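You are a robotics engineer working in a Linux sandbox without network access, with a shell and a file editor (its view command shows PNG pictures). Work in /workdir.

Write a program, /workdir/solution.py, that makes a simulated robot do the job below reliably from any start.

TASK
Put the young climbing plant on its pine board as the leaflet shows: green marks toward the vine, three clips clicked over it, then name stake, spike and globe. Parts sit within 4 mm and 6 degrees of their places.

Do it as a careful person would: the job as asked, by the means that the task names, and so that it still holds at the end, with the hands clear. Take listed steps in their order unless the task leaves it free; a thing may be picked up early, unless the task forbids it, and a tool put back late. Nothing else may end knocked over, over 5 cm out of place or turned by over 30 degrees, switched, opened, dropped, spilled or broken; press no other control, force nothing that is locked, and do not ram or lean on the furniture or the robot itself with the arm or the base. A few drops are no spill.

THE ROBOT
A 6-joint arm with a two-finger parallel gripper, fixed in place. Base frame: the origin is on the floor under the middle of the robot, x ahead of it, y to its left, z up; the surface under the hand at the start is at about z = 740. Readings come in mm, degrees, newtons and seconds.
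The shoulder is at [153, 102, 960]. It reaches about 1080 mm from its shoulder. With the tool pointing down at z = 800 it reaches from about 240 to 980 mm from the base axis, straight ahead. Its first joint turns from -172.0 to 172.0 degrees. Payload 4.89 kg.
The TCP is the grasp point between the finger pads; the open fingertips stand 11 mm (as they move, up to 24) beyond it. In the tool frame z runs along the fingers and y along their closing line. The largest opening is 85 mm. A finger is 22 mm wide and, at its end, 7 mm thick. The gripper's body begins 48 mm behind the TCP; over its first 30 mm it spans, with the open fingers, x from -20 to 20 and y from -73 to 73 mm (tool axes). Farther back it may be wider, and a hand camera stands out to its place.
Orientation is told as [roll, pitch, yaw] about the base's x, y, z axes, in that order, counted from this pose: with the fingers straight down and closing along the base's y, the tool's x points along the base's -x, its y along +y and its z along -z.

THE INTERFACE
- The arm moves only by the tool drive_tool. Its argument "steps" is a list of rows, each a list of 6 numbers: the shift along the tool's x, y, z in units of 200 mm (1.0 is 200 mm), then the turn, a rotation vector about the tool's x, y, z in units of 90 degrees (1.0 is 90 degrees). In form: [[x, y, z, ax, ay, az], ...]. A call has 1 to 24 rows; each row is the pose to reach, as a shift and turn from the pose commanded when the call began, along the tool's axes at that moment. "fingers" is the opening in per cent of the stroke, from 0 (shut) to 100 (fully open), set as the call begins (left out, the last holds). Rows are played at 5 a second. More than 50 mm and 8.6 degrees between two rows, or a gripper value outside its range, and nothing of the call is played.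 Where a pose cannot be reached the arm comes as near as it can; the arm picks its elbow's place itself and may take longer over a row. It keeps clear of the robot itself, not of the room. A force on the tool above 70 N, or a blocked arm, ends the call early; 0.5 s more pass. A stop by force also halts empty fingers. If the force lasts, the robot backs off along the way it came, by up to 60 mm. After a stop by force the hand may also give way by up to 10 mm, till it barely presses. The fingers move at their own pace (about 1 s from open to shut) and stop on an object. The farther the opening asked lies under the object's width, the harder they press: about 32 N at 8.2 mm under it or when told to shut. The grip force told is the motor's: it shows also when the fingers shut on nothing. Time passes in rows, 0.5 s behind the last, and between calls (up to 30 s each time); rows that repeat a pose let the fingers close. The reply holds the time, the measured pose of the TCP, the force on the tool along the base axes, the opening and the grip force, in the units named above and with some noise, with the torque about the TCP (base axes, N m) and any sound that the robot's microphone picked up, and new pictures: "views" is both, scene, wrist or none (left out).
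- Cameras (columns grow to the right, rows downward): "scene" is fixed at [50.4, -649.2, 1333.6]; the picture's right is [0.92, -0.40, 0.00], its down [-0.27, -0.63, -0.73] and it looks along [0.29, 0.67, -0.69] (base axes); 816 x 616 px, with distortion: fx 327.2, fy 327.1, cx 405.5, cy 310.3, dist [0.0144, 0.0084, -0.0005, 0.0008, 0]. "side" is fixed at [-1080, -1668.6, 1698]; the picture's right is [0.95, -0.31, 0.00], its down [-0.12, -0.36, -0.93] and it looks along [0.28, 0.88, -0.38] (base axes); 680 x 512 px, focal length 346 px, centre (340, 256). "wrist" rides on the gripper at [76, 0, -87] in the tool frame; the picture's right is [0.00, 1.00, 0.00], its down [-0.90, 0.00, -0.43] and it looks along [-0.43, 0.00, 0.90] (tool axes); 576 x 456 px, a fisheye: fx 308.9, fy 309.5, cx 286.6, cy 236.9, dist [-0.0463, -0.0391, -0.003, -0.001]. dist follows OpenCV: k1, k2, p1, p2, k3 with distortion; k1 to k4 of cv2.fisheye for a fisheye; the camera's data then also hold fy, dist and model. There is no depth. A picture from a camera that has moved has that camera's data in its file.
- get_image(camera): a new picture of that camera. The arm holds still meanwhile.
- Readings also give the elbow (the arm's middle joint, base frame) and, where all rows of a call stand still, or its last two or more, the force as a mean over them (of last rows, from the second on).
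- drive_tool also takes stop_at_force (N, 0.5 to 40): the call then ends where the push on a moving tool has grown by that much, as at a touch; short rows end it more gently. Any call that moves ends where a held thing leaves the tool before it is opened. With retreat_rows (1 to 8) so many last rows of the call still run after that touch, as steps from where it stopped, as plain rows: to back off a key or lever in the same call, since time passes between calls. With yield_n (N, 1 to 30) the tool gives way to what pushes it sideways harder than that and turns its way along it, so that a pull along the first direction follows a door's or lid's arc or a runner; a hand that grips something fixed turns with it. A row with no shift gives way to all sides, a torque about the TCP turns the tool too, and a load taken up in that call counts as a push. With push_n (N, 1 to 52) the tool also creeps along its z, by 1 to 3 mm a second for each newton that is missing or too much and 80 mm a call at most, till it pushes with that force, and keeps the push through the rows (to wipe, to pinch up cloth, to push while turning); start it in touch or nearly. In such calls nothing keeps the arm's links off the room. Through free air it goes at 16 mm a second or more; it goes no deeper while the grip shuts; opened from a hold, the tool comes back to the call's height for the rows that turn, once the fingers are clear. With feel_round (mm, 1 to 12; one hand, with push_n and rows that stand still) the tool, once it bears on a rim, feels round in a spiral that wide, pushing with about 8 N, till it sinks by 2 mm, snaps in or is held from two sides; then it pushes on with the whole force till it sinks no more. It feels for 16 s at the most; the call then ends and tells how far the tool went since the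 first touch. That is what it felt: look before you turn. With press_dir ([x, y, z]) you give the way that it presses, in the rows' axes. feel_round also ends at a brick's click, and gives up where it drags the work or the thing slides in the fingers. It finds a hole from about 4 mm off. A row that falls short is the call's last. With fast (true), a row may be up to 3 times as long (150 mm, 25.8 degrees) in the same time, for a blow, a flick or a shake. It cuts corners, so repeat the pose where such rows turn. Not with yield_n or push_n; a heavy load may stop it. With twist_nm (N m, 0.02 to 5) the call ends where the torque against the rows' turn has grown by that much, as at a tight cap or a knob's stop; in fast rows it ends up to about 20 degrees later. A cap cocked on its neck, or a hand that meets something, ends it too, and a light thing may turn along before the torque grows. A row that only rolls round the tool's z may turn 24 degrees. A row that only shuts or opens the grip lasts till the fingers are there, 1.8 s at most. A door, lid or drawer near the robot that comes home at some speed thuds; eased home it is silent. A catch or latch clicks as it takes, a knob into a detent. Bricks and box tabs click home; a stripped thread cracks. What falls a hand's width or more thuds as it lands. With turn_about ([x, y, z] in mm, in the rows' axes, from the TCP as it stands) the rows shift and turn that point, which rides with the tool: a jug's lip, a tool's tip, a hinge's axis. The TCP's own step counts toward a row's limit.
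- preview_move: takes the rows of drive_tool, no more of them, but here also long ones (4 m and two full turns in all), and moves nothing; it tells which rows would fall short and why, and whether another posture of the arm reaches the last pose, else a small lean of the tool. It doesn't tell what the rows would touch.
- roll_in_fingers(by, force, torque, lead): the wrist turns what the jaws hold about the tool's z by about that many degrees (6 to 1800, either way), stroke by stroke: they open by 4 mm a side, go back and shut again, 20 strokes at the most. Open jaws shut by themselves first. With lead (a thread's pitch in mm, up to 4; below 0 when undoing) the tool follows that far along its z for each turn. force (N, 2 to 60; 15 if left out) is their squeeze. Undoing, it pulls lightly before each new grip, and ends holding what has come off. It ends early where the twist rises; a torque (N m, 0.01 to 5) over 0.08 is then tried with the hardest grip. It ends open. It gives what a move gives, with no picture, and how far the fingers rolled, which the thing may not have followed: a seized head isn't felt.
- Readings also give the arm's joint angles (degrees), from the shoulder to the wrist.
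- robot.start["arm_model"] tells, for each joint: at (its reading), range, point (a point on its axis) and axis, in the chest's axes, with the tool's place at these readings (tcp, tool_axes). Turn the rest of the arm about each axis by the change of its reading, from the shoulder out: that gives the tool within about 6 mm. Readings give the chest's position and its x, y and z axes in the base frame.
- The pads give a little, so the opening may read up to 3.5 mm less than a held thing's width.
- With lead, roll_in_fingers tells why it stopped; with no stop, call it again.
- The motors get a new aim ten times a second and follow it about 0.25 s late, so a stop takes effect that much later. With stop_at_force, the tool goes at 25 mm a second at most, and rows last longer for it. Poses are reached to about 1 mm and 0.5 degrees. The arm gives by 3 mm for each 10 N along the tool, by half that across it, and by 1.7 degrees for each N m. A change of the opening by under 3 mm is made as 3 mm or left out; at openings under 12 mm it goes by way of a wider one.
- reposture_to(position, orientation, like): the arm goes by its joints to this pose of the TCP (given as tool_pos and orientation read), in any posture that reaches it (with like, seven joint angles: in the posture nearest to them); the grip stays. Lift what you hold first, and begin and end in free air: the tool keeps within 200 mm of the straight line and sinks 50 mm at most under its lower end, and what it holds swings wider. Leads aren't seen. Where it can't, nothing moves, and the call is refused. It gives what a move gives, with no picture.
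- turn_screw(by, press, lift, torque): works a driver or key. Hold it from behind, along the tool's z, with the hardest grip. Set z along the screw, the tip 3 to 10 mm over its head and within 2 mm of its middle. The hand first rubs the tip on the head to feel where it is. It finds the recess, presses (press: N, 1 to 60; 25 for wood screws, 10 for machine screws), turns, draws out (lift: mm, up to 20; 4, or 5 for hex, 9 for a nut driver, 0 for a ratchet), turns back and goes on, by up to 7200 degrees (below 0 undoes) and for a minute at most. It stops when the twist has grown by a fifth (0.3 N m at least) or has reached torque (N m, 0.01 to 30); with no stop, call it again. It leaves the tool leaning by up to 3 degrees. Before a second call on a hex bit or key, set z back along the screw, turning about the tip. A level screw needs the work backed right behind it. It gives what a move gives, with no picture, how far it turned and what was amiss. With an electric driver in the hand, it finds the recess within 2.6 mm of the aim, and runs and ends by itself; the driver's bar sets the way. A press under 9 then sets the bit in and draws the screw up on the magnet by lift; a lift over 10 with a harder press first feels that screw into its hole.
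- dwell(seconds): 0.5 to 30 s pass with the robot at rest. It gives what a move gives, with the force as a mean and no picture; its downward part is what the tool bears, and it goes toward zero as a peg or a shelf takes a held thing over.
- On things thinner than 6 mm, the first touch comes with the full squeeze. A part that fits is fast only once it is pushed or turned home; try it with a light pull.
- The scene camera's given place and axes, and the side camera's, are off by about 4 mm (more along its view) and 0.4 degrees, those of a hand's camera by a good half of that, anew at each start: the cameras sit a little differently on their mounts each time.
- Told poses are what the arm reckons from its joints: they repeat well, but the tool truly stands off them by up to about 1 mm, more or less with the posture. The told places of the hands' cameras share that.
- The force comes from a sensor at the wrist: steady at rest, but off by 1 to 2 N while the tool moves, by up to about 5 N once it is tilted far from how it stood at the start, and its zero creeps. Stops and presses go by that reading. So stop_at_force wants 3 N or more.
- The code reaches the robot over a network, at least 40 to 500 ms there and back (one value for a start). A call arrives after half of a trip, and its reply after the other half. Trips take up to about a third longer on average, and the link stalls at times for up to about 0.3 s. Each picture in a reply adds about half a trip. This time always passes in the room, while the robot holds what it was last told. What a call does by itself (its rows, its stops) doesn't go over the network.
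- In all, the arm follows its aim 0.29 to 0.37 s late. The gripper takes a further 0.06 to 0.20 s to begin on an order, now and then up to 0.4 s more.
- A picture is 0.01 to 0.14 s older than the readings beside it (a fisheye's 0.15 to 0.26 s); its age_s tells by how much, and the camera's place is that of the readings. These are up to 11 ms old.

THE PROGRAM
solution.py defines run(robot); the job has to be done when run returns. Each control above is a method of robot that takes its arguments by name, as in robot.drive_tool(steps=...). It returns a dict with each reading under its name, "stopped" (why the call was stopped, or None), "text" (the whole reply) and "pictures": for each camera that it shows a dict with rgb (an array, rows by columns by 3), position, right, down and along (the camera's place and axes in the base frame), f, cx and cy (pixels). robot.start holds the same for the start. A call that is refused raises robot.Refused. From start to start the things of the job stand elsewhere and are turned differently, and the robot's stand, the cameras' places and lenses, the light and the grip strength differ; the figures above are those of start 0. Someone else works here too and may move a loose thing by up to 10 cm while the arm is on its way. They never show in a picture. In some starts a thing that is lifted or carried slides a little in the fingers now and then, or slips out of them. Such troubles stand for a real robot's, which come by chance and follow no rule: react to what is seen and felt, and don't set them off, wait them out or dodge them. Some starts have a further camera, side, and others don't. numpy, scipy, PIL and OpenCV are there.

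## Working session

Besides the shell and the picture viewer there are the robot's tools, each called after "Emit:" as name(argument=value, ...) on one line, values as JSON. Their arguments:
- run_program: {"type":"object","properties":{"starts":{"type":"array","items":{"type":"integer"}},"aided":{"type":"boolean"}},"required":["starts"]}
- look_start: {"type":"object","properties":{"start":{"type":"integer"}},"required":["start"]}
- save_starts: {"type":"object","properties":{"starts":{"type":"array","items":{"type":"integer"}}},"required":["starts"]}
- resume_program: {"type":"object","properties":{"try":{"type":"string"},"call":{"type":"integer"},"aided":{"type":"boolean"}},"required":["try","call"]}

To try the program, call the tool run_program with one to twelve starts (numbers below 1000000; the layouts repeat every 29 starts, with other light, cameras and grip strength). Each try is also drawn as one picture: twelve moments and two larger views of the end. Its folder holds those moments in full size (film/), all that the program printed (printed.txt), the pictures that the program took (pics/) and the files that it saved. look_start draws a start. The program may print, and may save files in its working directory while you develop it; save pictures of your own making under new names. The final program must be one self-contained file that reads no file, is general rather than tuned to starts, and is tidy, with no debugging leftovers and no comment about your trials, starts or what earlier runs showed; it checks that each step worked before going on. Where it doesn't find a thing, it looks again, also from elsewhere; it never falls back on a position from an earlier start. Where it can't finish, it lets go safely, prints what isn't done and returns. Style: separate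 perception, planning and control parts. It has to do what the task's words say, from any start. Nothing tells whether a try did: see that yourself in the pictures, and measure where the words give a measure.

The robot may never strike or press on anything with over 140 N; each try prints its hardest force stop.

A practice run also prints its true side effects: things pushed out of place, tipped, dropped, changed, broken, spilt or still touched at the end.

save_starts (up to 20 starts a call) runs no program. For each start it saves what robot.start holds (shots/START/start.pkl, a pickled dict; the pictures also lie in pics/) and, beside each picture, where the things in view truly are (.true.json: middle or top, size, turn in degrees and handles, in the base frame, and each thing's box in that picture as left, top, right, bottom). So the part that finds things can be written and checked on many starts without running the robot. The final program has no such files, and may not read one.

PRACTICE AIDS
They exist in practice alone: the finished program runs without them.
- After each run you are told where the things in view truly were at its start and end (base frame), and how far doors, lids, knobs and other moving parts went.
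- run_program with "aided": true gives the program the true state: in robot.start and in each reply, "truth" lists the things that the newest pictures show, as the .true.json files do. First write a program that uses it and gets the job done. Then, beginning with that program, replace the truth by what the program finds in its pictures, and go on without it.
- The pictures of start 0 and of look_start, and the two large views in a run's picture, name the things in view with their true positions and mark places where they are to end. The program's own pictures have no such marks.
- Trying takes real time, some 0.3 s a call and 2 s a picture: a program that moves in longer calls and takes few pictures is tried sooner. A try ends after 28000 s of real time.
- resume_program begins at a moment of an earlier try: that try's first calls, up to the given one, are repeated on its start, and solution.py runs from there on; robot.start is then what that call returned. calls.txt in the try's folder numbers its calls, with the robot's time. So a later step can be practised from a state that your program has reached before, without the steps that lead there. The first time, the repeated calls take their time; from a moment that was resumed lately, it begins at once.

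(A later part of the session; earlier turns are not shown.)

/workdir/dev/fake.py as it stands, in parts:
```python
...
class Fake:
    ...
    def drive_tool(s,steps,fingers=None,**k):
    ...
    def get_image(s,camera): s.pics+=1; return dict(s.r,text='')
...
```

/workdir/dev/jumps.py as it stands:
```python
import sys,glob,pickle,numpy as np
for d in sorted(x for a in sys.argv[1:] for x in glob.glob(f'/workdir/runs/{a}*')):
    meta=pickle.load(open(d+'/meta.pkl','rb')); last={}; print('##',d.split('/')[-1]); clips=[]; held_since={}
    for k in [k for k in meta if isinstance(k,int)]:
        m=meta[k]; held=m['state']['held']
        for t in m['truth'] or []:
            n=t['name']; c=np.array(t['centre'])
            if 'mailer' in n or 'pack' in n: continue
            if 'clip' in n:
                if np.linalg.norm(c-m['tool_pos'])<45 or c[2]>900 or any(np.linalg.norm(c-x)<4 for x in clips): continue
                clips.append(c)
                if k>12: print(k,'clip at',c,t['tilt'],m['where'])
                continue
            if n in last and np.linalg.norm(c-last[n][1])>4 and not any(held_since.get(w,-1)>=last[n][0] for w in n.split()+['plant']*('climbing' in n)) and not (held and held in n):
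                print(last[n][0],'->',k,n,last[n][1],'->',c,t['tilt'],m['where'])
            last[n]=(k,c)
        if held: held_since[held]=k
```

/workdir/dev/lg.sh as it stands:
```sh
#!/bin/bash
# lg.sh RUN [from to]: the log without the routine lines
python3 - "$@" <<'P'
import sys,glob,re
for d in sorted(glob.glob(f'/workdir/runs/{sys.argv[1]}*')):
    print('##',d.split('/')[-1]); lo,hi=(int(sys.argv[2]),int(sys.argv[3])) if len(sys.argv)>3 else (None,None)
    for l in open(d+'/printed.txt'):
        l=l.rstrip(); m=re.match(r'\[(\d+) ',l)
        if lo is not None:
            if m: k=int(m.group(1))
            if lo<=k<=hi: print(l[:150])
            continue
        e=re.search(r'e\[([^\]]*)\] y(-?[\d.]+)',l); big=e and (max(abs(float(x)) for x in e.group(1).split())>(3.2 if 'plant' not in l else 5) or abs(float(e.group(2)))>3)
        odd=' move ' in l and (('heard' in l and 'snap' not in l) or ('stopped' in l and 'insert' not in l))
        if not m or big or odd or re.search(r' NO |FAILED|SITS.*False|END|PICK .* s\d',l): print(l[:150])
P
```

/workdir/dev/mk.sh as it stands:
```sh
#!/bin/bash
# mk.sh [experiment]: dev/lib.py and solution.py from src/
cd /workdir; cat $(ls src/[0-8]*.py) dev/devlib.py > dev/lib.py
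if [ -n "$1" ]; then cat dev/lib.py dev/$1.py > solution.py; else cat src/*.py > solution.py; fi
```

Emit:
run_program(starts=[1,2,3,5], aided=true)

```text
start 1: the program ran to its end; ended at 254 s after 112 calls; force stops 0; side effects: none; picture: runs/034_start1/film.png
truly, at the start (base frame, mm): filled nursery pot middle [784.0, 34.0, 811.0], turned 38.0 degrees; notched pine board middle [480.0, 125.0, 767.0], turned 44.0 degrees; young climbing plant middle [559.0, 256.0, 918.0], turned -46.0 degrees; white name stake middle [883.0, -265.0, 797.0], turned -46.0 degrees; clay watering spike middle [833.0, -85.0, 788.0], turned -22.0 degrees; blue watering globe middle [978.0, -77.0, 797.0], turned -19.0 degrees; green vine clip middle [619.0, -83.0, 756.0], turned -108.0 degrees; green vine clip middle [889.0, -312.0, 756.0], turned 103.0 degrees; green vine clip middle [879.0, -123.0, 756.0], turned -48.0 degrees; staking kit board middle [705.0, 50.0, 761.0], turned -46.0 degrees
truly, at the end (base frame, mm): filled nursery pot middle [785.0, 36.0, 811.0], turned 11.0 degrees; notched pine board middle [777.0, 61.0, 979.0], turned 11.0 degrees; young climbing plant middle [732.0, 192.0, 847.0], turned -159.0 degrees; white name stake middle [883.0, -265.0, 797.0], turned -46.0 degrees; clay watering spike middle [833.0, -85.0, 788.0], turned -22.0 degrees; blue watering globe middle [978.0, -77.0, 797.0], turned -19.0 degrees; green vine clip middle [619.0, -83.0, 756.0], turned -108.0 degrees; green vine clip middle [889.0, -312.0, 756.0], turned 103.0 degrees; green vine clip middle [879.0, -123.0, 756.0], turned -48.0 degrees
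e[-0.2 -0.8 -0.8] y0.1 t-0/0 pick<pick
[53 139s]  move line<pick<pick F [ 1.1 -1.7 -0.6] w 49.9 g 0.2 p [488.1, 103.8, 776.5] 
[54 141s]  move grip<pick<pick F [ 1.1 -2.   1.7] w 30.8 g 39.7 p [488.1, 103.8, 776.7] 
[56 143s] weigh board ok 0.94/126 e[ 0.4 -0.8 -0.2] y-0.1 t0/0 d [ 0.5 -0.2 -1.5 -0.2 -0.  -1.1] pick<pick
[57 151s]  move travel<seat F [-2.6 -0.3 -0.6] w 30.8 g 40.1 p [783.3, 53.8, 1084.5] 
[58 151s] weigh board ok 0.89/126 e[-1.1  1.4 -1.1] y2.3 t89/90 d [ 0.5 -0.3 -1.7 -0.2  0.1 -2.1] insert<seat
[58 151s] track pot ok 0.99/112 e[0.4 0.4 0.7] y0.4 t0/0 sight_seat<insert
[62 155s] weigh board ok 0.92/124 e[-1.   1.9 -0.8] y2.3 t90/90 d [ 0.5 -0.3 -1.7 -0.2  0.1 -2.1] insert<seat
[62 155s] track pot ok 0.99/143 e[0.2 0.5 1. ] y0.6 t0/0 sight_seat<insert
[66 161s]  move line<insert<seat F [-2.2 -0.5 -0.6] w 30.8 g 39.8 p [782.4, 55.0, 1030.9] 
[67 166s]  move line<insert<seat F [-1.8  0.   0.9] w 30.4 g 40.3 p [781.8, 55.7, 959.7] stopped in row 20: the force on the tool changed by as much as was ask
[68 168s]  move grip<release<insert F [-1.8  0.   0.5] w 50.3 g 0.1 p [781.8, 55.7, 959.7] 
[70 170s] track pot ok 0.91/260 e[0.  0.4 1. ] y0.6 t0/0 sits<seat
[70 170s] track board ok 0.84/122 e[-0.1  0.1 -0.3] y1.5 t90/90 sits<seat
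[70 170s] SITS board True [0.8 0.3]
[70 170s] ===== plant cpu 50
[72 175s] track plant ok 0.83/127 e[-0.4  0.5 -0.1] y0.8 t0/0 locate<take
[72 175s] PICK plant 0 tilt 0 room 34
[73 178s]  move grip<travel<pick F [-0.7 -0.6  0.5] w 24.2 g 0.0 p [546.5, 174.8, 931.1] 
[75 180s] track plant ok 0.87/103 e[-1.  -0.8  0.4] y-0.2 t0/0 pick<pick
[79 187s]  move line<pick<pick F [-1.1 -1.  -0.1] w 24.2 g 0.0 p [558.3, 255.6, 829.5] 
[80 189s]  move grip<pick<pick F [-0.8 -1.  -0.3] w 5.9 g 38.8 p [558.3, 255.6, 829.6] 
[81 191s]  move line<pick<pick F [-0.5 -1.4 -0.1] w 0.0 g 32.1 p [558.7, 255.6, 892.1] stopped in row 7: the held thing left the tool; the commanded pose is now the measured one
plant: it slipped out of the fingers
[82 193s]  move grip<recover F [-0.5 -1.1  0.1] w 19.9 g 0.1 p [558.7, 255.7, 891.9] 
[83 197s]  move rise<travel<look_at F [ 1.  -0.4 -0.2] w 19.9 g 0.0 p [558.4, 255.7, 1260.5]  heard: thud
[85 199s] find plant NO 0.28/173  seek<recover
[87 204s] find plant NO 0.31/71  seek<recover
[95 216s] find plant NO 0.37/58  search<seek
[103 230s] find plant NO 0.35/82  search<seek
[111 245s] find plant NO 0.28/129  search<seek
Not done: plant, clip 1, clip 2, clip 3, stake, spike, globe
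[112 254s] END cpu 73

start 2: the program ran to its end; ended at 947 s after 436 calls; force stops 0; side effects: cl globe is still touched; picture: runs/034_start2/film.png
truly, at the start (base frame, mm): filled nursery pot middle [774.0, -78.0, 811.0], turned -164.0 degrees; notched pine board middle [433.0, 13.0, 767.0], turned 45.0 degrees; young climbing plant middle [510.0, 146.0, 918.0], turned -45.0 degrees; white name stake middle [838.0, -373.0, 797.0], turned -45.0 degrees; clay watering spike middle [585.0, -175.0, 788.0], turned 84.0 degrees; blue watering globe middle [896.0, -190.0, 797.0], turned 61.0 degrees; green vine clip middle [790.0, -277.0, 756.0], turned 67.0 degrees; green vine clip middle [814.0, -414.0, 756.0], turned 107.0 degrees; green vine clip middle [734.0, -355.0, 756.0], turned 28.0 degrees; staking kit board middle [658.0, -59.0, 761.0], turned -45.0 degrees
truly, at the end (base frame, mm): filled nursery pot middle [774.0, -77.0, 811.0], turned -7.0 degrees; notched pine board middle [777.0, -47.0, 979.0], turned -6.0 degrees; young climbing plant middle [772.0, -85.0, 980.0], turned -7.0 degrees; white name stake middle [723.0, -104.0, 868.0], turned -7.0 degrees; clay watering spike middle [817.0, -110.0, 843.0], turned -140.0 degrees; blue watering globe middle [508.0, 92.0, 1235.0], turned 60.0 degrees; green vine clip middle [775.0, -60.0, 924.0], turned -6.0 degrees; green vine clip middle [775.0, -60.0, 1064.0], turned -6.0 degrees; green vine clip middle [775.0, -60.0, 994.0], turned -6.0 degrees
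truly, parts that move: mailer right front ear turns from 90 (shut) to 0 (open) degrees: -0 at the start, -0 to -0 on the way, -0 at the end; mailer right inner wall turns from 90 (shut) to 0 (open) degrees: 0 at the start, 0 to 0 on the way, 0 at the end; mailer front wall turns from 90 (shut) to 0 (open) degrees: 0 at the start, 0 to 0 on the way, 0 at the end; mailer left front ear turns from 90 (shut) to 0 (open) degrees: -0 at the start, -0 to -0 on the way, -0 at the end; mailer left outer wall turns from 90 (shut) to 0 (open) degrees: -0 at the start, -0 to -0 on the way, -0 at the end; mailer left inner wall turns from 90 (shut) to 0 (open) degrees: 0 at the start, 0 to 0 on the way, 0 at the end; mailer right outer wall turns from 90 (shut) to 0 (open) degrees: -0 at the start, -0 to -0 on the way, -0 at the end
8 0.5] y1.1 t0/0 sight_seat<insert
[396 861s] track spike ok 0.78/69 e[ 4.  2. -2.] y0.0 t0/0 sight_seat<insert
[400 868s]  move line<insert<seat F [ 1.  -2.  -0.7] w 47.6 g 16.6 p [808.9, -126.7, 954.3] stopped in row 4: the force on the tool changed by as much as was aske
[402 869s] weigh globe ok 0.77/250 e[ 0.6  1.5 -0.1] y0.0 t12/15 d [1.1 0.1 0.1 0.1 0.9 0. ] insert<seat
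[402 869s] track pot NO 0.76/86 e[1.3 1.8 0.5] y1.1 t0/0 sight_seat<insert
[402 869s] track spike ok 0.85/69 e[ 3.7  2.3 -2.2] y0.0 t0/0 sight_seat<insert
[406 875s]  move line<insert<seat F [ 0.4 -2.  -0.8] w 47.6 g 17.8 p [807.1, -130.8, 953.7] stopped in row 4: the force on the tool changed by as much as was aske
globe: the globe does not go in
[411 892s] weigh globe ok 0.76/247 e[-0.1  0.4 -0.9] y0.0 t28/24 d [1.1 0.1 0.1 0.1 0.9 0. ] look_at<locate
[411 892s] track pot NO 0.67/86 e[1.3 1.8 0.5] y1.1 t0/0 locate<recover
[411 892s] find pot NO 0.31/88  locate<recover
[413 898s] weigh globe ok 0.89/250 e[-0.8  0.8 -1.1] y0.0 t61/59 d [ 2.5 -0.1 -0.3 -0.  -0.9 -0.3] look_at<survey
[415 900s] weigh globe ok 0.69/250 e[-0.4 -0.3 -0.6] y0.0 t60/59 d [ 3.1  0.4 -0.2  0.3 -1.8 -0.3] look_at<survey
[417 904s] weigh globe ok 0.79/250 e[-1.2 -0.2 -1. ] y0.0 t60/59 d [ 3.1  0.4 -0.2  0.3 -1.8 -0.3] look_at<survey
[419 906s] weigh globe ok 0.78/250 e[-0.5  0.3 -0.5] y0.0 t60/59 d [ 3.1  0.4 -0.2  0.3 -1.8 -0.3] look_at<survey
[419 906s] find pot NO 0.69/49  search<locate
[421 914s] weigh globe ok 0.81/250 e[-0.6  0.7 -0.2] y0.0 t61/59 d [ 3.1  0.4 -0.2  0.3 -1.8 -0.3] look_at<survey
[423 916s] weigh globe ok 0.8/249 e[-1.1  0.7 -0.2] y0.0 t61/59 d [ 3.1  0.4 -0.2  0.3 -1.8 -0.3] look_at<survey
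[425 919s] weigh globe ok 0.71/251 e[-0.3  0.9 -1. ] y0.0 t61/59 d [ 3.1  0.4 -0.2  0.3 -1.8 -0.3] look_at<survey
[427 924s] weigh globe ok 0.74/250 e[-0.7  0.6 -1. ] y0.0 t61/59 d [ 3.1  0.4 -0.2  0.3 -1.8 -0.3] look_at<survey
[427 924s] find pot NO 0.6/74  search<locate
[429 930s] weigh globe ok 0.89/250 e[-0.7 -0.2 -1.4] y0.0 t49/47 d [ 3.3  0.1 -0.3  0.1 -1.6 -0.3] look_at<survey
[431 933s] weigh globe ok 0.73/250 e[-0.5 -0.1 -0. ] y0.0 t60/59 d [ 3.2  0.5 -0.3  0.4 -2.2 -0.1] look_at<survey
[433 937s] weigh globe ok 0.82/250 e[-0.1 -1.1 -0.6] y0.0 t60/59 d [ 3.1  0.3 -0.1  0.2 -2.   0. ] look_at<survey
[435 940s] weigh globe ok 0.84/250 e[ 0.1 -0.4 -1. ] y0.0 t60/59 d [ 3.1  0.3 -0.1  0.2 -2.   0. ] look_at<survey
[435 940s] find pot NO 0.74/38  search<locate
Not done: globe
[436 947s] END cpu 138

start 3: the program ran to its end; ended at 645 s after 304 calls; force stops 0; side effects: none; picture: runs/034_start3/film.png
truly, at the start (base frame, mm): filled nursery pot middle [750.0, -71.0, 811.0], turned -47.0 degrees; notched pine board middle [494.0, -23.0, 767.0], turned 43.0 degrees; young climbing plant middle [575.0, 107.0, 918.0], turned -47.0 degrees; white name stake middle [889.0, -421.0, 797.0], turned -47.0 degrees; clay watering spike middle [724.0, -247.0, 788.0], turned -77.0 degrees; blue watering globe middle [1012.0, -259.0, 797.0], turned -60.0 degrees; green vine clip middle [834.0, -290.0, 756.0], turned 177.0 degrees; green vine clip middle [826.0, -434.0, 756.0], turned 152.0 degrees; green vine clip middle [857.0, -125.0, 756.0], turned 171.0 degrees; fern green pothos middle [688.0, 651.0, 838.0], turned 135.0 degrees; grey glazed pot middle [689.0, 647.0, 780.0], turned 135.0 degrees
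truly, at the end (base frame, mm): filled nursery pot middle [752.0, -70.0, 811.0], turned -7.0 degrees; notched pine board middle [756.0, -41.0, 979.0], turned -7.0 degrees; young climbing plant middle [751.0, -78.0, 980.0], turned -7.0 degrees; white name stake middle [888.0, -421.0, 797.0], turned -47.0 degrees; clay watering spike middle [724.0, -247.0, 788.0], turned -77.0 degrees; blue watering globe middle [1012.0, -259.0, 797.0], turned -60.0 degrees; green vine clip middle [755.0, -53.0, 924.0], turned -7.0 degrees; green vine clip middle [755.0, -53.0, 994.0], turned -7.0 degrees; green vine clip middle [430.0, 17.0, 765.0], turned 161.0 degrees
truly, parts that move: mailer right front ear turns from 90 (shut) to 0 (open) degrees: -0 at the start, -0 to -0 on the way, -0 at the end; mailer front wall turns from 90 (shut) to 0 (open) degrees: 0 at the start, 0 to 0 on the way, 0 at the end; mailer left front ear turns from 90 (shut) to 0 (open) degrees: -0 at the start, -0 to -0 on the way, -0 at the end
ne<insert<seat F [-2.3  1.  -0.2] w 11.8 g 33.0 p [750.3, -86.7, 1011.8] 
[263 544s]  move line<insert<seat F [-2.5  0.4  0.8] w 11.8 g 32.8 p [750.0, -82.7, 1011.9] 
[264 544s] weigh clip 2 ok 0.88/26 e[-0.9 -0.8 -0.4] y0.3 t89/91 d [-0.1  0.5  0.5  0.8 -0.  -0. ] is_home<insert
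[264 544s] track pot ok 0.88/190 e[0.  0.7 0.5] y0.2 t0/0 sight_seat<is_home
[264 544s] track board ok 0.84/52 e[-0.2  0.2 -0.4] y0.3 t89/89 sight_seat<is_home
[265 547s]  move grip<release<insert F [-2.3  0.5  0.4] w 25.9 g 0.0 p [750.0, -82.7, 1011.9] 
[267 549s] track pot ok 0.87/178 e[0.5 0.9 0.5] y0.3 t0/0 sits<seat
[267 549s] track board ok 0.79/86 e[ 1.1  1.1 -0.7] y0.3 t90/90 sits<seat
[267 549s] track clip 2 ok 0.89/74 e[ 0.7  2.9 -1.6] y-1.2 t90/90 sits<seat
[267 549s] SITS clip 2 True [1.2 0.7]
[271 564s] track pot ok 0.91/124 e[ 2.2 -2.   0.7] y0.2 t0/0 sight_seat<click
[271 564s] track board ok 0.82/125 e[ 2.2 -1.9  0.1] y0.1 t90/90 sight_seat<click
[271 564s] track clip 2 ok 0.59/135 e[ 1.2 -2.3 -0. ] y-0.4 t90/90 click<fit_clip
[275 570s]  move line<click<fit_clip F [-0.6 -0.7 -1.2] w 64.0 g 0.1 p [748.8, -47.7, 994.8] 
[276 572s]  move grip<click<fit_clip F [-0.8 -0.1 -1.1] w 52.9 g 6.4 p [748.7, -47.8, 995.2] 
[277 574s]  move grip<click<fit_clip F [-0.7 -0.2 -2.2] w 51.4 g 13.7 p [748.5, -48.0, 995.2]  heard: snap
[278 576s]  move grip<click<fit_clip F [ 0.2  0.4 -0.5] w 63.6 g 0.0 p [748.6, -48.0, 995.3] 
[279 578s] ===== clip 3 cpu 115
[282 586s] track clip 3 ok 0.82/145 e[ -4.1   1.4 -16.1] y-87.9 t5/119 locate<take
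clip 3: the clip 3 cannot be grasped where it is
[285 596s] track pot ok 0.86/150 e[-0.  -0.1  0.7] y0.3 t0/0 locate<recover
[287 599s] track pot ok 0.84/186 e[ 0.  -0.2  0.7] y0.2 t0/0 locate<recover
[289 604s] track clip 3 ok 0.79/151 e[ -4.    0.7 -16.5] y-89.5 t3/119 locate<take
clip 3: the clip 3 cannot be grasped where it is
[292 613s] track pot ok 0.87/176 e[-0.  -0.1  0.7] y0.3 t0/0 locate<recover
[294 616s] track pot ok 0.87/187 e[ 0.1 -0.3  0.7] y0.2 t0/0 locate<recover
[296 621s] track clip 3 ok 0.79/150 e[ -3.8   0.7 -16.8] y-89.4 t3/119 locate<take
clip 3: the clip 3 cannot be grasped where it is
[299 631s] track pot ok 0.87/174 e[-0.1 -0.   0.7] y0.3 t0/0 locate<recover
[301 635s] track pot ok 0.86/186 e[-0.  -0.1  0.7] y0.3 t0/0 locate<recover
[303 640s] track clip 3 ok 0.78/151 e[ -3.3   0.8 -18.2] y-89.7 t3/119 locate<take
clip 3: the clip 3 cannot be grasped where it is
Not done: clip 3, stake, spike, globe
[304 644s] END cpu 131

start 5: the program ran to its end; ended at 466 s after 213 calls; force stops 0; side effects: none; picture: runs/034_start5/film.png
truly, at the start (base frame, mm): filled nursery pot middle [697.0, -25.0, 811.0], turned -45.0 degrees; notched pine board middle [438.0, 14.0, 767.0], turned 45.0 degrees; young climbing plant middle [515.0, 147.0, 918.0], turned -45.0 degrees; white name stake middle [847.0, -369.0, 797.0], turned -45.0 degrees; clay watering spike middle [799.0, -98.0, 788.0], turned 156.0 degrees; blue watering globe middle [977.0, -310.0, 797.0], turned 99.0 degrees; green vine clip middle [698.0, -287.0, 756.0], turned -72.0 degrees; green vine clip middle [532.0, 8.0, 756.0], turned -76.0 degrees; green vine clip middle [724.0, -360.0, 752.0], turned 45.0 degrees
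truly, at the end (base frame, mm): filled nursery pot middle [698.0, -25.0, 811.0], turned -1.0 degrees; notched pine board middle [699.0, 4.0, 979.0], turned -1.0 degrees; young climbing plant middle [697.0, -33.0, 980.0], turned 0.0 degrees; white name stake middle [847.0, -370.0, 797.0], turned -45.0 degrees; clay watering spike middle [799.0, -98.0, 788.0], turned 156.0 degrees; blue watering globe middle [976.0, -310.0, 797.0], turned 99.0 degrees; green vine clip middle [699.0, -9.0, 924.0], turned -1.0 degrees; green vine clip middle [699.0, -9.0, 994.0], turned -1.0 degrees; green vine clip middle [724.0, -360.0, 752.0], turned 45.0 degrees
177 367s] track board ok 0.76/48 e[ 0.3 -1.2 -0.4] y0.0 t89/88 sight_seat<is_home
[178 370s]  move grip<release<insert F [0.5 1.8 0.6] w 25.5 g 0.0 p [699.0, -35.8, 1015.0] 
[180 371s] track pot ok 0.9/188 e[ 0.4 -0.4  0.1] y0.0 t0/0 sits<seat
[180 371s] track board ok 0.8/72 e[ 0.3 -0.7 -1. ] y0.0 t89/89 sits<seat
[180 371s] track clip 2 ok 0.96/112 e[ 0.1  0.4 -1.4] y-0.3 t89/89 sits<seat
[180 371s] SITS clip 2 True [0.6 0.8]
[182 385s]  move travel<click<fit_clip F [-4.1  5.6  0.1] w 63.5 g 0.0 p [641.2, 27.2, 993.4] 
[183 385s] track pot ok 0.9/121 e[ 2.3 -3.4  0.4] y-0.3 t0/0 sight_seat<click
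[183 385s] track board ok 0.85/132 e[ 1.9 -2.  -0.2] y-0.1 t89/89 sight_seat<click
[183 385s] track clip 2 ok 0.91/142 e[ 1.7 -2.   0.2] y0.2 t89/89 click<fit_clip
[187 392s]  move line<click<fit_clip F [-4.3  5.1  0.1] w 63.5 g 0.0 p [692.4, 0.6, 994.6] 
[188 394s]  move grip<click<fit_clip F [-5.2  4.4  0.8] w 52.8 g 7.9 p [692.4, 0.5, 994.9] 
[189 396s]  move grip<click<fit_clip F [-4.7  4.7 -0.7] w 51.6 g 17.2 p [692.2, 0.1, 995.7]  heard: snap
[190 399s]  move grip<click<fit_clip F [-4.3  5.3  0. ] w 63.2 g 0.1 p [692.2, 0.1, 995.6] 
[191 401s] ===== clip 3 cpu 77
[192 409s]  move travel<look_at<locate F [-0.4  3.6  1. ] w 85.3 g 0.1 p [895.5, 15.9, 1183.6] 
[193 413s]  move travel<look_at<locate F [ 0.7 -0.1  0.5] w 85.3 g 0.1 p [732.7, -365.4, 833.4] 
[194 413s] track clip 3 ok 0.64/157 e[-1.  -1.3 -4.9] y-3.6 t90/90 locate<take
clip 3: the clip 3 cannot be grasped where it is
[196 420s] track pot ok 0.89/148 e[ 0.2 -0.8  0.3] y-0.1 t0/0 locate<recover
[198 424s] track pot ok 0.87/190 e[ 0.2 -0.6  0.2] y0.0 t0/0 locate<recover
[200 429s] track clip 3 ok 0.71/156 e[ 0.3 -1.4 -5.9] y-3.8 t84/90 locate<take
clip 3: the clip 3 cannot be grasped where it is
[202 436s] track pot ok 0.89/183 e[ 0.2 -0.5  0.1] y-0.0 t0/0 locate<recover
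[204 440s] track pot ok 0.87/192 e[ 0.2 -0.4  0.1] y0.0 t0/0 locate<recover
[205 444s]  move travel<look_at<locate F [-0.6  0.  -0.1] w 85.3 g 0.0 p [732.5, -366.1, 832.1] 
[206 444s] track clip 3 ok 0.7/139 e[ 0.6 -1.6 -6.8] y-4.8 t83/90 locate<take
clip 3: the clip 3 cannot be grasped where it is
[208 452s] track pot ok 0.89/184 e[ 0.3 -0.1  0.1] y0.0 t0/0 locate<recover
[210 455s] track pot ok 0.89/189 e[ 0.4 -0.3  0.1] y-0.0 t0/0 locate<recover
[212 460s] track clip 3 ok 0.7/147 e[ 0.6 -1.5 -7.6] y-4.8 t83/90 locate<take
clip 3: the clip 3 cannot be grasped where it is
Not done: clip 3, stake, spike, globe
[213 466s] END cpu 92
```

View /workdir/runs/034_start1/film.png

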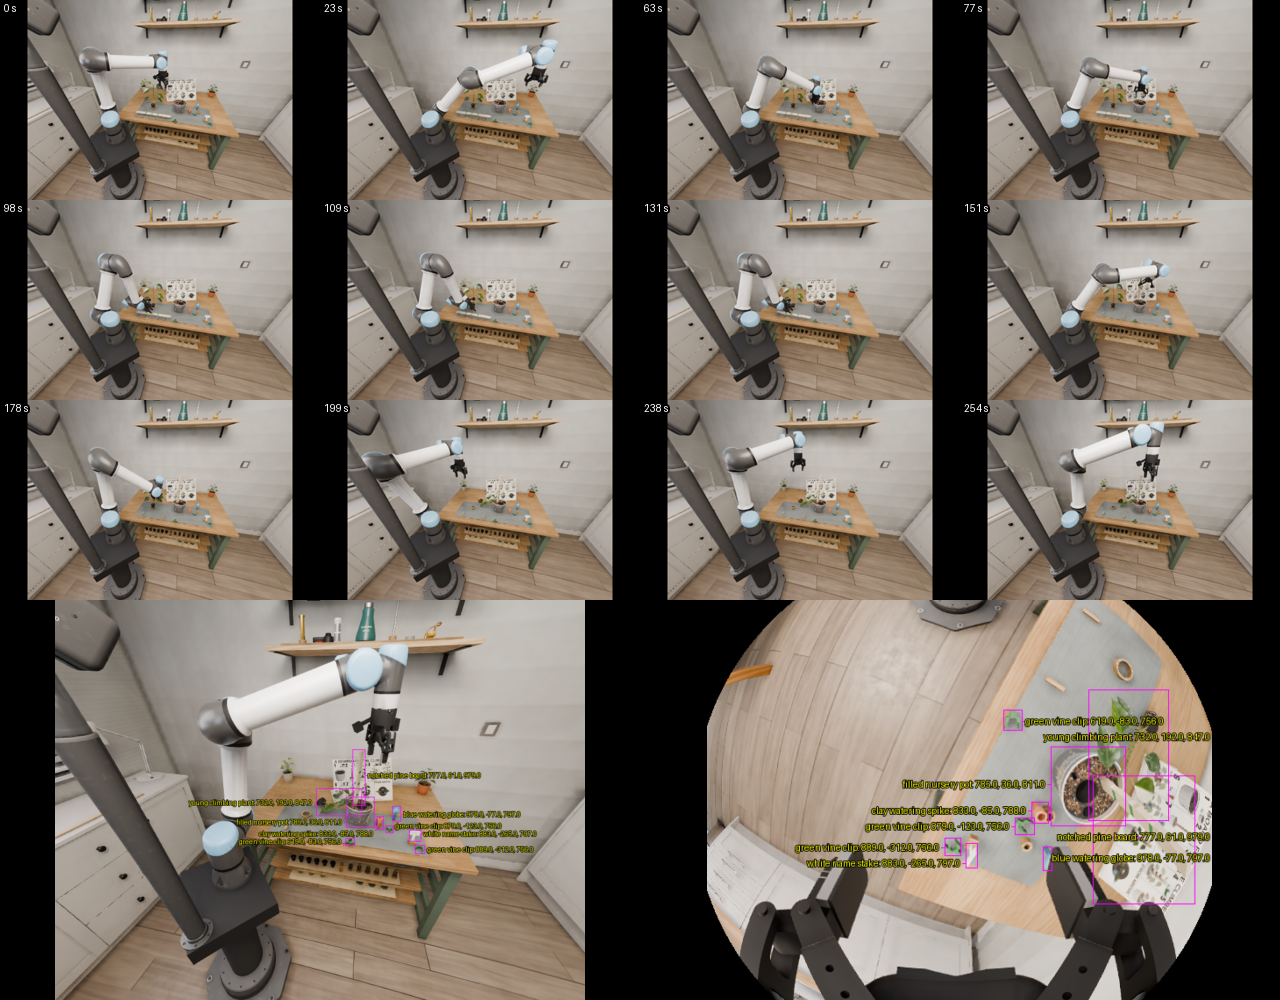

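```bash
cd /workdir; dev/lg.sh 034 | cut -c1-140 | grep -v -E "locate<recover|search<" | head -90; python3 dev/jumps.py 034
```

```text
## 034_start1
[40 109s]  move line<pick<pick F [ 2.5 -2.8 -1. ] w 0.0 g 20.1 p [494.7, 109.8, 835.6] stopped in row 7: the held thing left the tool; the c
board: it slipped out of the fingers
[81 191s]  move line<pick<pick F [-0.5 -1.4 -0.1] w 0.0 g 32.1 p [558.7, 255.6, 892.1] stopped in row 7: the held thing left the tool; the c
plant: it slipped out of the fingers
[83 197s]  move rise<travel<look_at F [ 1.  -0.4 -0.2] w 19.9 g 0.0 p [558.4, 255.7, 1260.5]  heard: thud
[85 199s] find plant NO 0.28/173  seek<recover
[87 204s] find plant NO 0.31/71  seek<recover
Not done: plant, clip 1, clip 2, clip 3, stake, spike, globe
[112 254s] END cpu 73
## 034_start2
[30 95s] PICK clip 1 s1 tilt 0 room 31
[107 263s] track spike ok 1.0/75 e[ 5.2  1.8 -1.7] y0.0 t0/0 follow<pick
[135 308s] track board ok 0.83/66 e[ 1.   3.9 -0.7] y0.2 t89/89 sits<seat
[135 308s] track clip 1 ok 0.94/81 e[ 0.1  4.1 -1.7] y-0.2 t89/89 sits<seat
[150 360s] PICK clip 2 s1 tilt 0 room 38
[204 468s] track clip 2 ok 0.94/81 e[ 0.9  4.1 -1.9] y-0.9 t90/90 sits<seat
[219 516s] PICK clip 3 s1 tilt 0 room 10
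[370 827s] track pot ok 0.92/67 e[-0.9  3.9  0.3] y1.0 t0/0 sight_seat<insert
[374 832s] track pot ok 0.95/56 e[0.1 4.  0.5] y1.3 t0/0 sight_seat<insert
[374 832s] track spike ok 0.96/64 e[ 1.4  3.9 -1.6] y0.0 t0/0 sight_seat<insert
[380 840s] track pot ok 0.85/63 e[-0.1  3.8  0.5] y1.3 t0/0 sight_seat<insert
[380 840s] track spike ok 0.95/63 e[ 1.7  4.  -1.8] y0.0 t0/0 sight_seat<insert
[386 848s] track spike ok 0.9/68 e[ 3.8  2.3 -2.2] y0.0 t0/0 sight_seat<insert
[392 856s] track pot NO 0.81/80 e[1.3 1.8 0.5] y1.1 t0/0 sight_seat<insert
[392 856s] track spike ok 0.91/69 e[ 3.7  2.5 -2. ] y0.0 t0/0 sight_seat<insert
[396 861s] track pot NO 0.77/69 e[1.3 1.8 0.5] y1.1 t0/0 sight_seat<insert
[396 861s] track spike ok 0.78/69 e[ 4.  2. -2.] y0.0 t0/0 sight_seat<insert
[402 869s] track pot NO 0.76/86 e[1.3 1.8 0.5] y1.1 t0/0 sight_seat<insert
[402 869s] track spike ok 0.85/69 e[ 3.7  2.3 -2.2] y0.0 t0/0 sight_seat<insert
globe: the globe does not go in
Not done: globe
[436 947s] END cpu 138
## 034_start3
[31 92s] PICK clip 1 s0 tilt 0 room 41
[51 125s] PICK clip 3 s8 tilt 0 room 11
[68 159s]  move line<lay_down<make_room F [-2.4  1.   2.5] w 33.3 g 31.6 p [450.2, 163.3, 778.1] stopped in row 5: the force on the tool cha
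[183 390s]  move travel<seat<fit_clip F [-1.6  1.9  0.5] w 0.0 g 25.0 p [546.6, -127.1, 961.0] stopped in row 7: the held thing left the too
clip 2: it slipped out of the fingers
[186 396s] find clip 2 NO 0.35/129  seek<recover
[188 400s] find clip 2 NO 0.76/106  seek<recover
[214 455s] PICK clip 2 s0 tilt 0 room 22
[282 586s] track clip 3 ok 0.82/145 e[ -4.1   1.4 -16.1] y-87.9 t5/119 locate<take
clip 3: the clip 3 cannot be grasped where it is
[289 604s] track clip 3 ok 0.79/151 e[ -4.    0.7 -16.5] y-89.5 t3/119 locate<take
clip 3: the clip 3 cannot be grasped where it is
[296 621s] track clip 3 ok 0.79/150 e[ -3.8   0.7 -16.8] y-89.4 t3/119 locate<take
clip 3: the clip 3 cannot be grasped where it is
[303 640s] track clip 3 ok 0.78/151 e[ -3.3   0.8 -18.2] y-89.7 t3/119 locate<take
clip 3: the clip 3 cannot be grasped where it is
Not done: clip 3, stake, spike, globe
[304 644s] END cpu 131
## 034_start5
[13 36s] find clip 3 ok 0.83/43 e[ 0.7 -1.7 -4.5] y-2.1 t90/90 find_bench
[13 36s] find globe ok 1.0/57 e[-1.1 -3.3 -0.1] y0.0 t0/0 find_bench
[85 208s] PICK clip 1 s0 tilt 0 room 16
[183 385s] track pot ok 0.9/121 e[ 2.3 -3.4  0.4] y-0.3 t0/0 sight_seat<click
[194 413s] track clip 3 ok 0.64/157 e[-1.  -1.3 -4.9] y-3.6 t90/90 locate<take
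clip 3: the clip 3 cannot be grasped where it is
[200 429s] track clip 3 ok 0.71/156 e[ 0.3 -1.4 -5.9] y-3.8 t84/90 locate<take
clip 3: the clip 3 cannot be grasped where it is
[206 444s] track clip 3 ok 0.7/139 e[ 0.6 -1.6 -6.8] y-4.8 t83/90 locate<take
clip 3: the clip 3 cannot be grasped where it is
[212 460s] track clip 3 ok 0.7/147 e[ 0.6 -1.5 -7.6] y-4.8 t83/90 locate<take
clip 3: the clip 3 cannot be grasped where it is
Not done: clip 3, stake, spike, globe
[213 466s] END cpu 92
## 034_start1
34 -> 43 notched pine board [480. 124. 767.] -> [475. 118. 767.] 0 look_at<seek<recover
75 -> 85 notched pine board [779.  65. 979.] -> [777.  61. 979.] 91 look_at<seek<recover
75 -> 85 young climbing plant [559. 256. 918.] -> [732. 192. 847.] 55 look_at<seek<recover
## 034_start2
50 clip at [605.  -4. 756.] 90 look_at<locate<take<seat
120 -> 132 notched pine board [776. -49. 979.] -> [777. -43. 979.] 89 is_home<insert<seat<fit_clip
172 clip at [605.  40. 756.] 90 look_at<locate<take<seat
189 -> 201 notched pine board [777. -47. 979.] -> [778. -43. 979.] 89 is_home<insert<seat<fit_clip
201 -> 204 notched pine board [778. -43. 979.] -> [777. -47. 979.] 90 sits<seat<fit_clip
## 034_start3
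51 clip at [ 763. -335.  756.] 90 look_at<locate<make_room<clear_round_pot
73 clip at [456. 177. 756.] 90 look_at<locate<take<seat
142 -> 154 notched pine board [755. -42. 979.] -> [757. -37. 979.] 89 is_home<insert<seat<fit_clip
160 -> 171 notched pine board [756. -37. 979.] -> [755. -41. 979.] 90 look_at<locate<take<seat
186 clip at [430.  17. 765.] 119 look_at<seek<recover
235 clip at [548. 263. 756.] 90 look_at<locate<take<seat
## 034_start5
105 clip at [ 588. -159.  756.] 90 look_at<locate<take<seat
183 -> 194 notched pine board [698.   8. 979.] -> [699.   4. 979.] 90 look_at<locate<take<seat
```

```bash
cd /workdir; cat > dev/e22.py <<'E'
def run(robot):
    for k in range(3):
        r=robot.get_image(camera='scene'); print(r['time_s'],[(t['name'],t['centre'],t['yaw'],t['tilt']) for t in r['truth'] if 'climb' in t['name']])
        if k==0: robot.get_image(camera='wrist')
        if k==0: robot.dwell(seconds=2)
        if k==1: print(robot.drive_tool(steps=[[0]*6]*4,fingers=24)['text'])
    r=robot.drive_tool(steps=[[0,0,-0.05*k,0,0,0] for k in range(1,8)]); print(r['text'])
    r=robot.get_image(camera='scene'); print(r['time_s'],[(t['name'],t['centre'],t['yaw'],t['tilt']) for t in r['truth'] if 'climb' in t['name']]); robot.get_image(camera='wrist')
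E
dev/mk.sh e22; dev/lg.sh 034_start1 33 46;  dev/lg.sh 034_start3 175 190
```

```text
## 034_start1
[34 98s] track board ok 0.93/171 e[ 0.3 -0.4 -0.8] y0.2 t-0/0 pick<pick
[38 105s]  move line<pick<pick F [ 3.  -1.9 -0.2] w 49.9 g 0.0 p [494.7, 110.0, 776.1]
[39 107s]  move grip<pick<pick F [ 2.8 -1.8  0.1] w 30.8 g 39.5 p [494.6, 110.1, 776.2]
[40 109s]  move line<pick<pick F [ 2.5 -2.8 -1. ] w 0.0 g 20.1 p [494.7, 109.8, 835.6] stopped in row 7: the held thing left the tool; the commanded p
board: it slipped out of the fingers
[41 112s]  move grip<recover F [ 2.3 -2.9 -0.7] w 49.9 g 0.1 p [494.8, 109.8, 835.8]
[43 117s] find board ok 0.98/218 e[-1.1 -0.6 -0.5] y0.0 t-0/0 seek<recover
[45 123s] track board ok 0.97/211 e[-0.8 -0.7 -0.7] y-0.0 t-0/0 locate<take
[45 123s] PICK board 0 tilt 0 room 47
[46 126s]  move grip<travel<pick F [ 0.6 -1.   0.6] w 49.9 g 0.1 p [439.7, 108.9, 914.6]
## 034_start3
[178 376s]  move line<pick<pick F [ 2.4  1.4 -0.6] w 25.9 g 0.1 p [467.2, 204.0, 775.2]
[179 378s]  move grip<pick<pick F [ 2.1  1.2 -0.6] w 11.8 g 32.9 p [467.1, 204.0, 775.1]
[181 380s] weigh clip 2 ok 0.68/46 e[-0.4 -0.7 -0. ] y-0.3 t90/90 d [ 0.2 -0.  -0.4  0.2 -0.1 -0. ] pick<pick
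[183 390s]  move travel<seat<fit_clip F [-1.6  1.9  0.5] w 0.0 g 25.0 p [546.6, -127.1, 961.0] stopped in row 7: the held thing left the tool; the com
clip 2: it slipped out of the fingers
[184 393s]  move grip<recover F [-1.1  1.5  0.5] w 25.9 g 0.1 p [546.6, -127.2, 960.9]
[186 396s] find clip 2 NO 0.35/129  seek<recover
[188 400s] find clip 2 NO 0.76/106  seek<recover
```

Emit:
resume_program(try="034_start1", call=81, aided=true)

```text
start 1: the program crashed; ended at 192 s after 1 calls; force stops 0; side effects: cl plant is still touched; picture: runs/035_start1/film.png
truly, at the start (base frame, mm): filled nursery pot middle [784.0, 34.0, 811.0], turned 38.0 degrees; notched pine board middle [480.0, 125.0, 767.0], turned 44.0 degrees; young climbing plant middle [559.0, 256.0, 918.0], turned -46.0 degrees; white name stake middle [883.0, -265.0, 797.0], turned -46.0 degrees; clay watering spike middle [833.0, -85.0, 788.0], turned -22.0 degrees; blue watering globe middle [978.0, -77.0, 797.0], turned -19.0 degrees; green vine clip middle [619.0, -83.0, 756.0], turned -108.0 degrees; green vine clip middle [889.0, -312.0, 756.0], turned 103.0 degrees; green vine clip middle [879.0, -123.0, 756.0], turned -48.0 degrees; staking kit board middle [705.0, 50.0, 761.0], turned -46.0 degrees
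truly, at the end (base frame, mm): filled nursery pot middle [785.0, 36.0, 811.0], turned 11.0 degrees; notched pine board middle [779.0, 65.0, 979.0], turned 10.0 degrees; young climbing plant middle [556.0, 228.0, 906.0], turned -95.0 degrees; white name stake middle [883.0, -265.0, 797.0], turned -46.0 degrees; clay watering spike middle [833.0, -85.0, 788.0], turned -22.0 degrees; blue watering globe middle [978.0, -77.0, 797.0], turned -19.0 degrees; green vine clip middle [619.0, -83.0, 756.0], turned -108.0 degrees; green vine clip middle [889.0, -312.0, 756.0], turned 103.0 degrees; green vine clip middle [879.0, -123.0, 756.0], turned -48.0 degrees; staking kit board middle [705.0, 50.0, 761.0], turned -46.0 degrees
Traceback (most recent call last):
  File "solution.py", line 2059, in run
    r=robot.get_image(camera='scene'); print(r['time_s'],[(t['name'],t['centre'],t['yaw'],t['tilt']) for t in r['truth'] if 'climb' in t['name']])
                                             ~^^^^^^^^^^
KeyError: 'time_s'
```

```bash
cd /workdir; sed -i "s/r\['time_s'\],//g" dev/e22.py; dev/mk.sh e22
```

```text
(no output)
```

Emit:
resume_program(try="034_start1", call=81, aided=true)

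```text
start 1: the program ran to its end; ended at 200 s after 9 calls; force stops 0; side effects: cl plant is still touched; picture: runs/036_start1/film.png
truly, at the start (base frame, mm): filled nursery pot middle [784.0, 34.0, 811.0], turned 38.0 degrees; notched pine board middle [480.0, 125.0, 767.0], turned 44.0 degrees; young climbing plant middle [559.0, 256.0, 918.0], turned -46.0 degrees; white name stake middle [883.0, -265.0, 797.0], turned -46.0 degrees; clay watering spike middle [833.0, -85.0, 788.0], turned -22.0 degrees; blue watering globe middle [978.0, -77.0, 797.0], turned -19.0 degrees; green vine clip middle [619.0, -83.0, 756.0], turned -108.0 degrees; green vine clip middle [889.0, -312.0, 756.0], turned 103.0 degrees; green vine clip middle [879.0, -123.0, 756.0], turned -48.0 degrees; staking kit board middle [705.0, 50.0, 761.0], turned -46.0 degrees
truly, at the end (base frame, mm): filled nursery pot middle [785.0, 36.0, 811.0], turned 11.0 degrees; notched pine board middle [779.0, 65.0, 979.0], turned 10.0 degrees; young climbing plant middle [512.0, 168.0, 915.0], turned -138.0 degrees; white name stake middle [883.0, -265.0, 797.0], turned -46.0 degrees; clay watering spike middle [833.0, -85.0, 788.0], turned -22.0 degrees; blue watering globe middle [978.0, -77.0, 797.0], turned -19.0 degrees; green vine clip middle [619.0, -83.0, 756.0], turned -108.0 degrees; green vine clip middle [889.0, -312.0, 756.0], turned 103.0 degrees; green vine clip middle [879.0, -123.0, 756.0], turned -48.0 degrees; staking kit board middle [705.0, 50.0, 761.0], turned -46.0 degrees
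[('young climbing plant', [555.0, 230.0, 907.0], -99.0, 30)]
[('young climbing plant', [559.0, 221.0, 904.0], -91.0, 32)]
time_s: 196.7
tool_pos: [558.9, 255.5, 892.0]
orientation: [0.3, -45.1, 43.4]
force: [-0.2, -1.5, -0.6]
mean force: [-0.33, -1.19, -0.41]
moment: [0.25, -0.1, 0.06]
grip_width: 19.9
grasp_force: 0.1
joint angles: [0.4, 18.8, 0.0, 137.4, 192.3, 60.8, -33.5]
elbow: [196.9, 8.3, 1362.1]
joints allow a turn about the tool's z of: [200.0, -140.0]
chest position: [0.0, -0.0, 959.9]
chest axes: [[1.0, 0.0, 0.0], [0.0, 1.0, 0.0], [0.0, 0.0, 1.0]]
[('young climbing plant', [567.0, 182.0, 885.0], -94.0, 44)]
time_s: 199.2
tool_pos: [522.2, 221.2, 940.9]
orientation: [0.4, -45.2, 43.4]
force: [-0.8, -0.6, -0.9]
moment: [0.19, -0.13, -0.04]
grip_width: 19.9
grasp_force: 0.1
joint angles: [-5.5, 3.8, 0.0, 142.9, 179.9, 57.4, -39.1]
elbow: [89.0, 4.0, 1384.0]
joints allow a turn about the tool's z of: [210.0, -130.0]
chest position: [0.0, -0.0, 959.9]
chest axes: [[1.0, 0.0, 0.0], [0.0, 1.0, 0.0], [0.0, 0.0, 1.0]]
[('young climbing plant', [512.0, 168.0, 915.0], -138.0, 36)]
```

```bash
cd /workdir; ls runs/036_start1/pics; python3 - <<'E'
import cv2,glob,numpy as np
f=sorted(glob.glob('/workdir/runs/036_start1/pics/*.png')); print(f)
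ims=[]
for x in f:
    im=cv2.imread(x)
    if 'scene' in x: im=cv2.resize(im[130:400,170:511],(576,456),interpolation=cv2.INTER_CUBIC)
    if 'side' in x: continue
    ims.append(im)
ims=ims[-6:]
while len(ims)<6: ims.append(ims[0]*0)
cv2.imwrite('/workdir/v/a.png',np.vstack([np.hstack(ims[:3]),np.hstack(ims[3:6])]))
E
```

```text
105_scene.json
105_scene.png
106_wrist.json
106_wrist.png
108_scene.json
108_scene.png
110_scene.json
110_scene.png
112_scene.json
112_scene.png
113_wrist.json
113_wrist.png
['/workdir/runs/036_start1/pics/105_scene.png', '/workdir/runs/036_start1/pics/106_wrist.png', '/workdir/runs/036_start1/pics/108_scene.png', '/workdir/runs/036_start1/pics/110_scene.png', '/workdir/runs/036_start1/pics/112_scene.png', '/workdir/runs/036_start1/pics/113_wrist.png']
```

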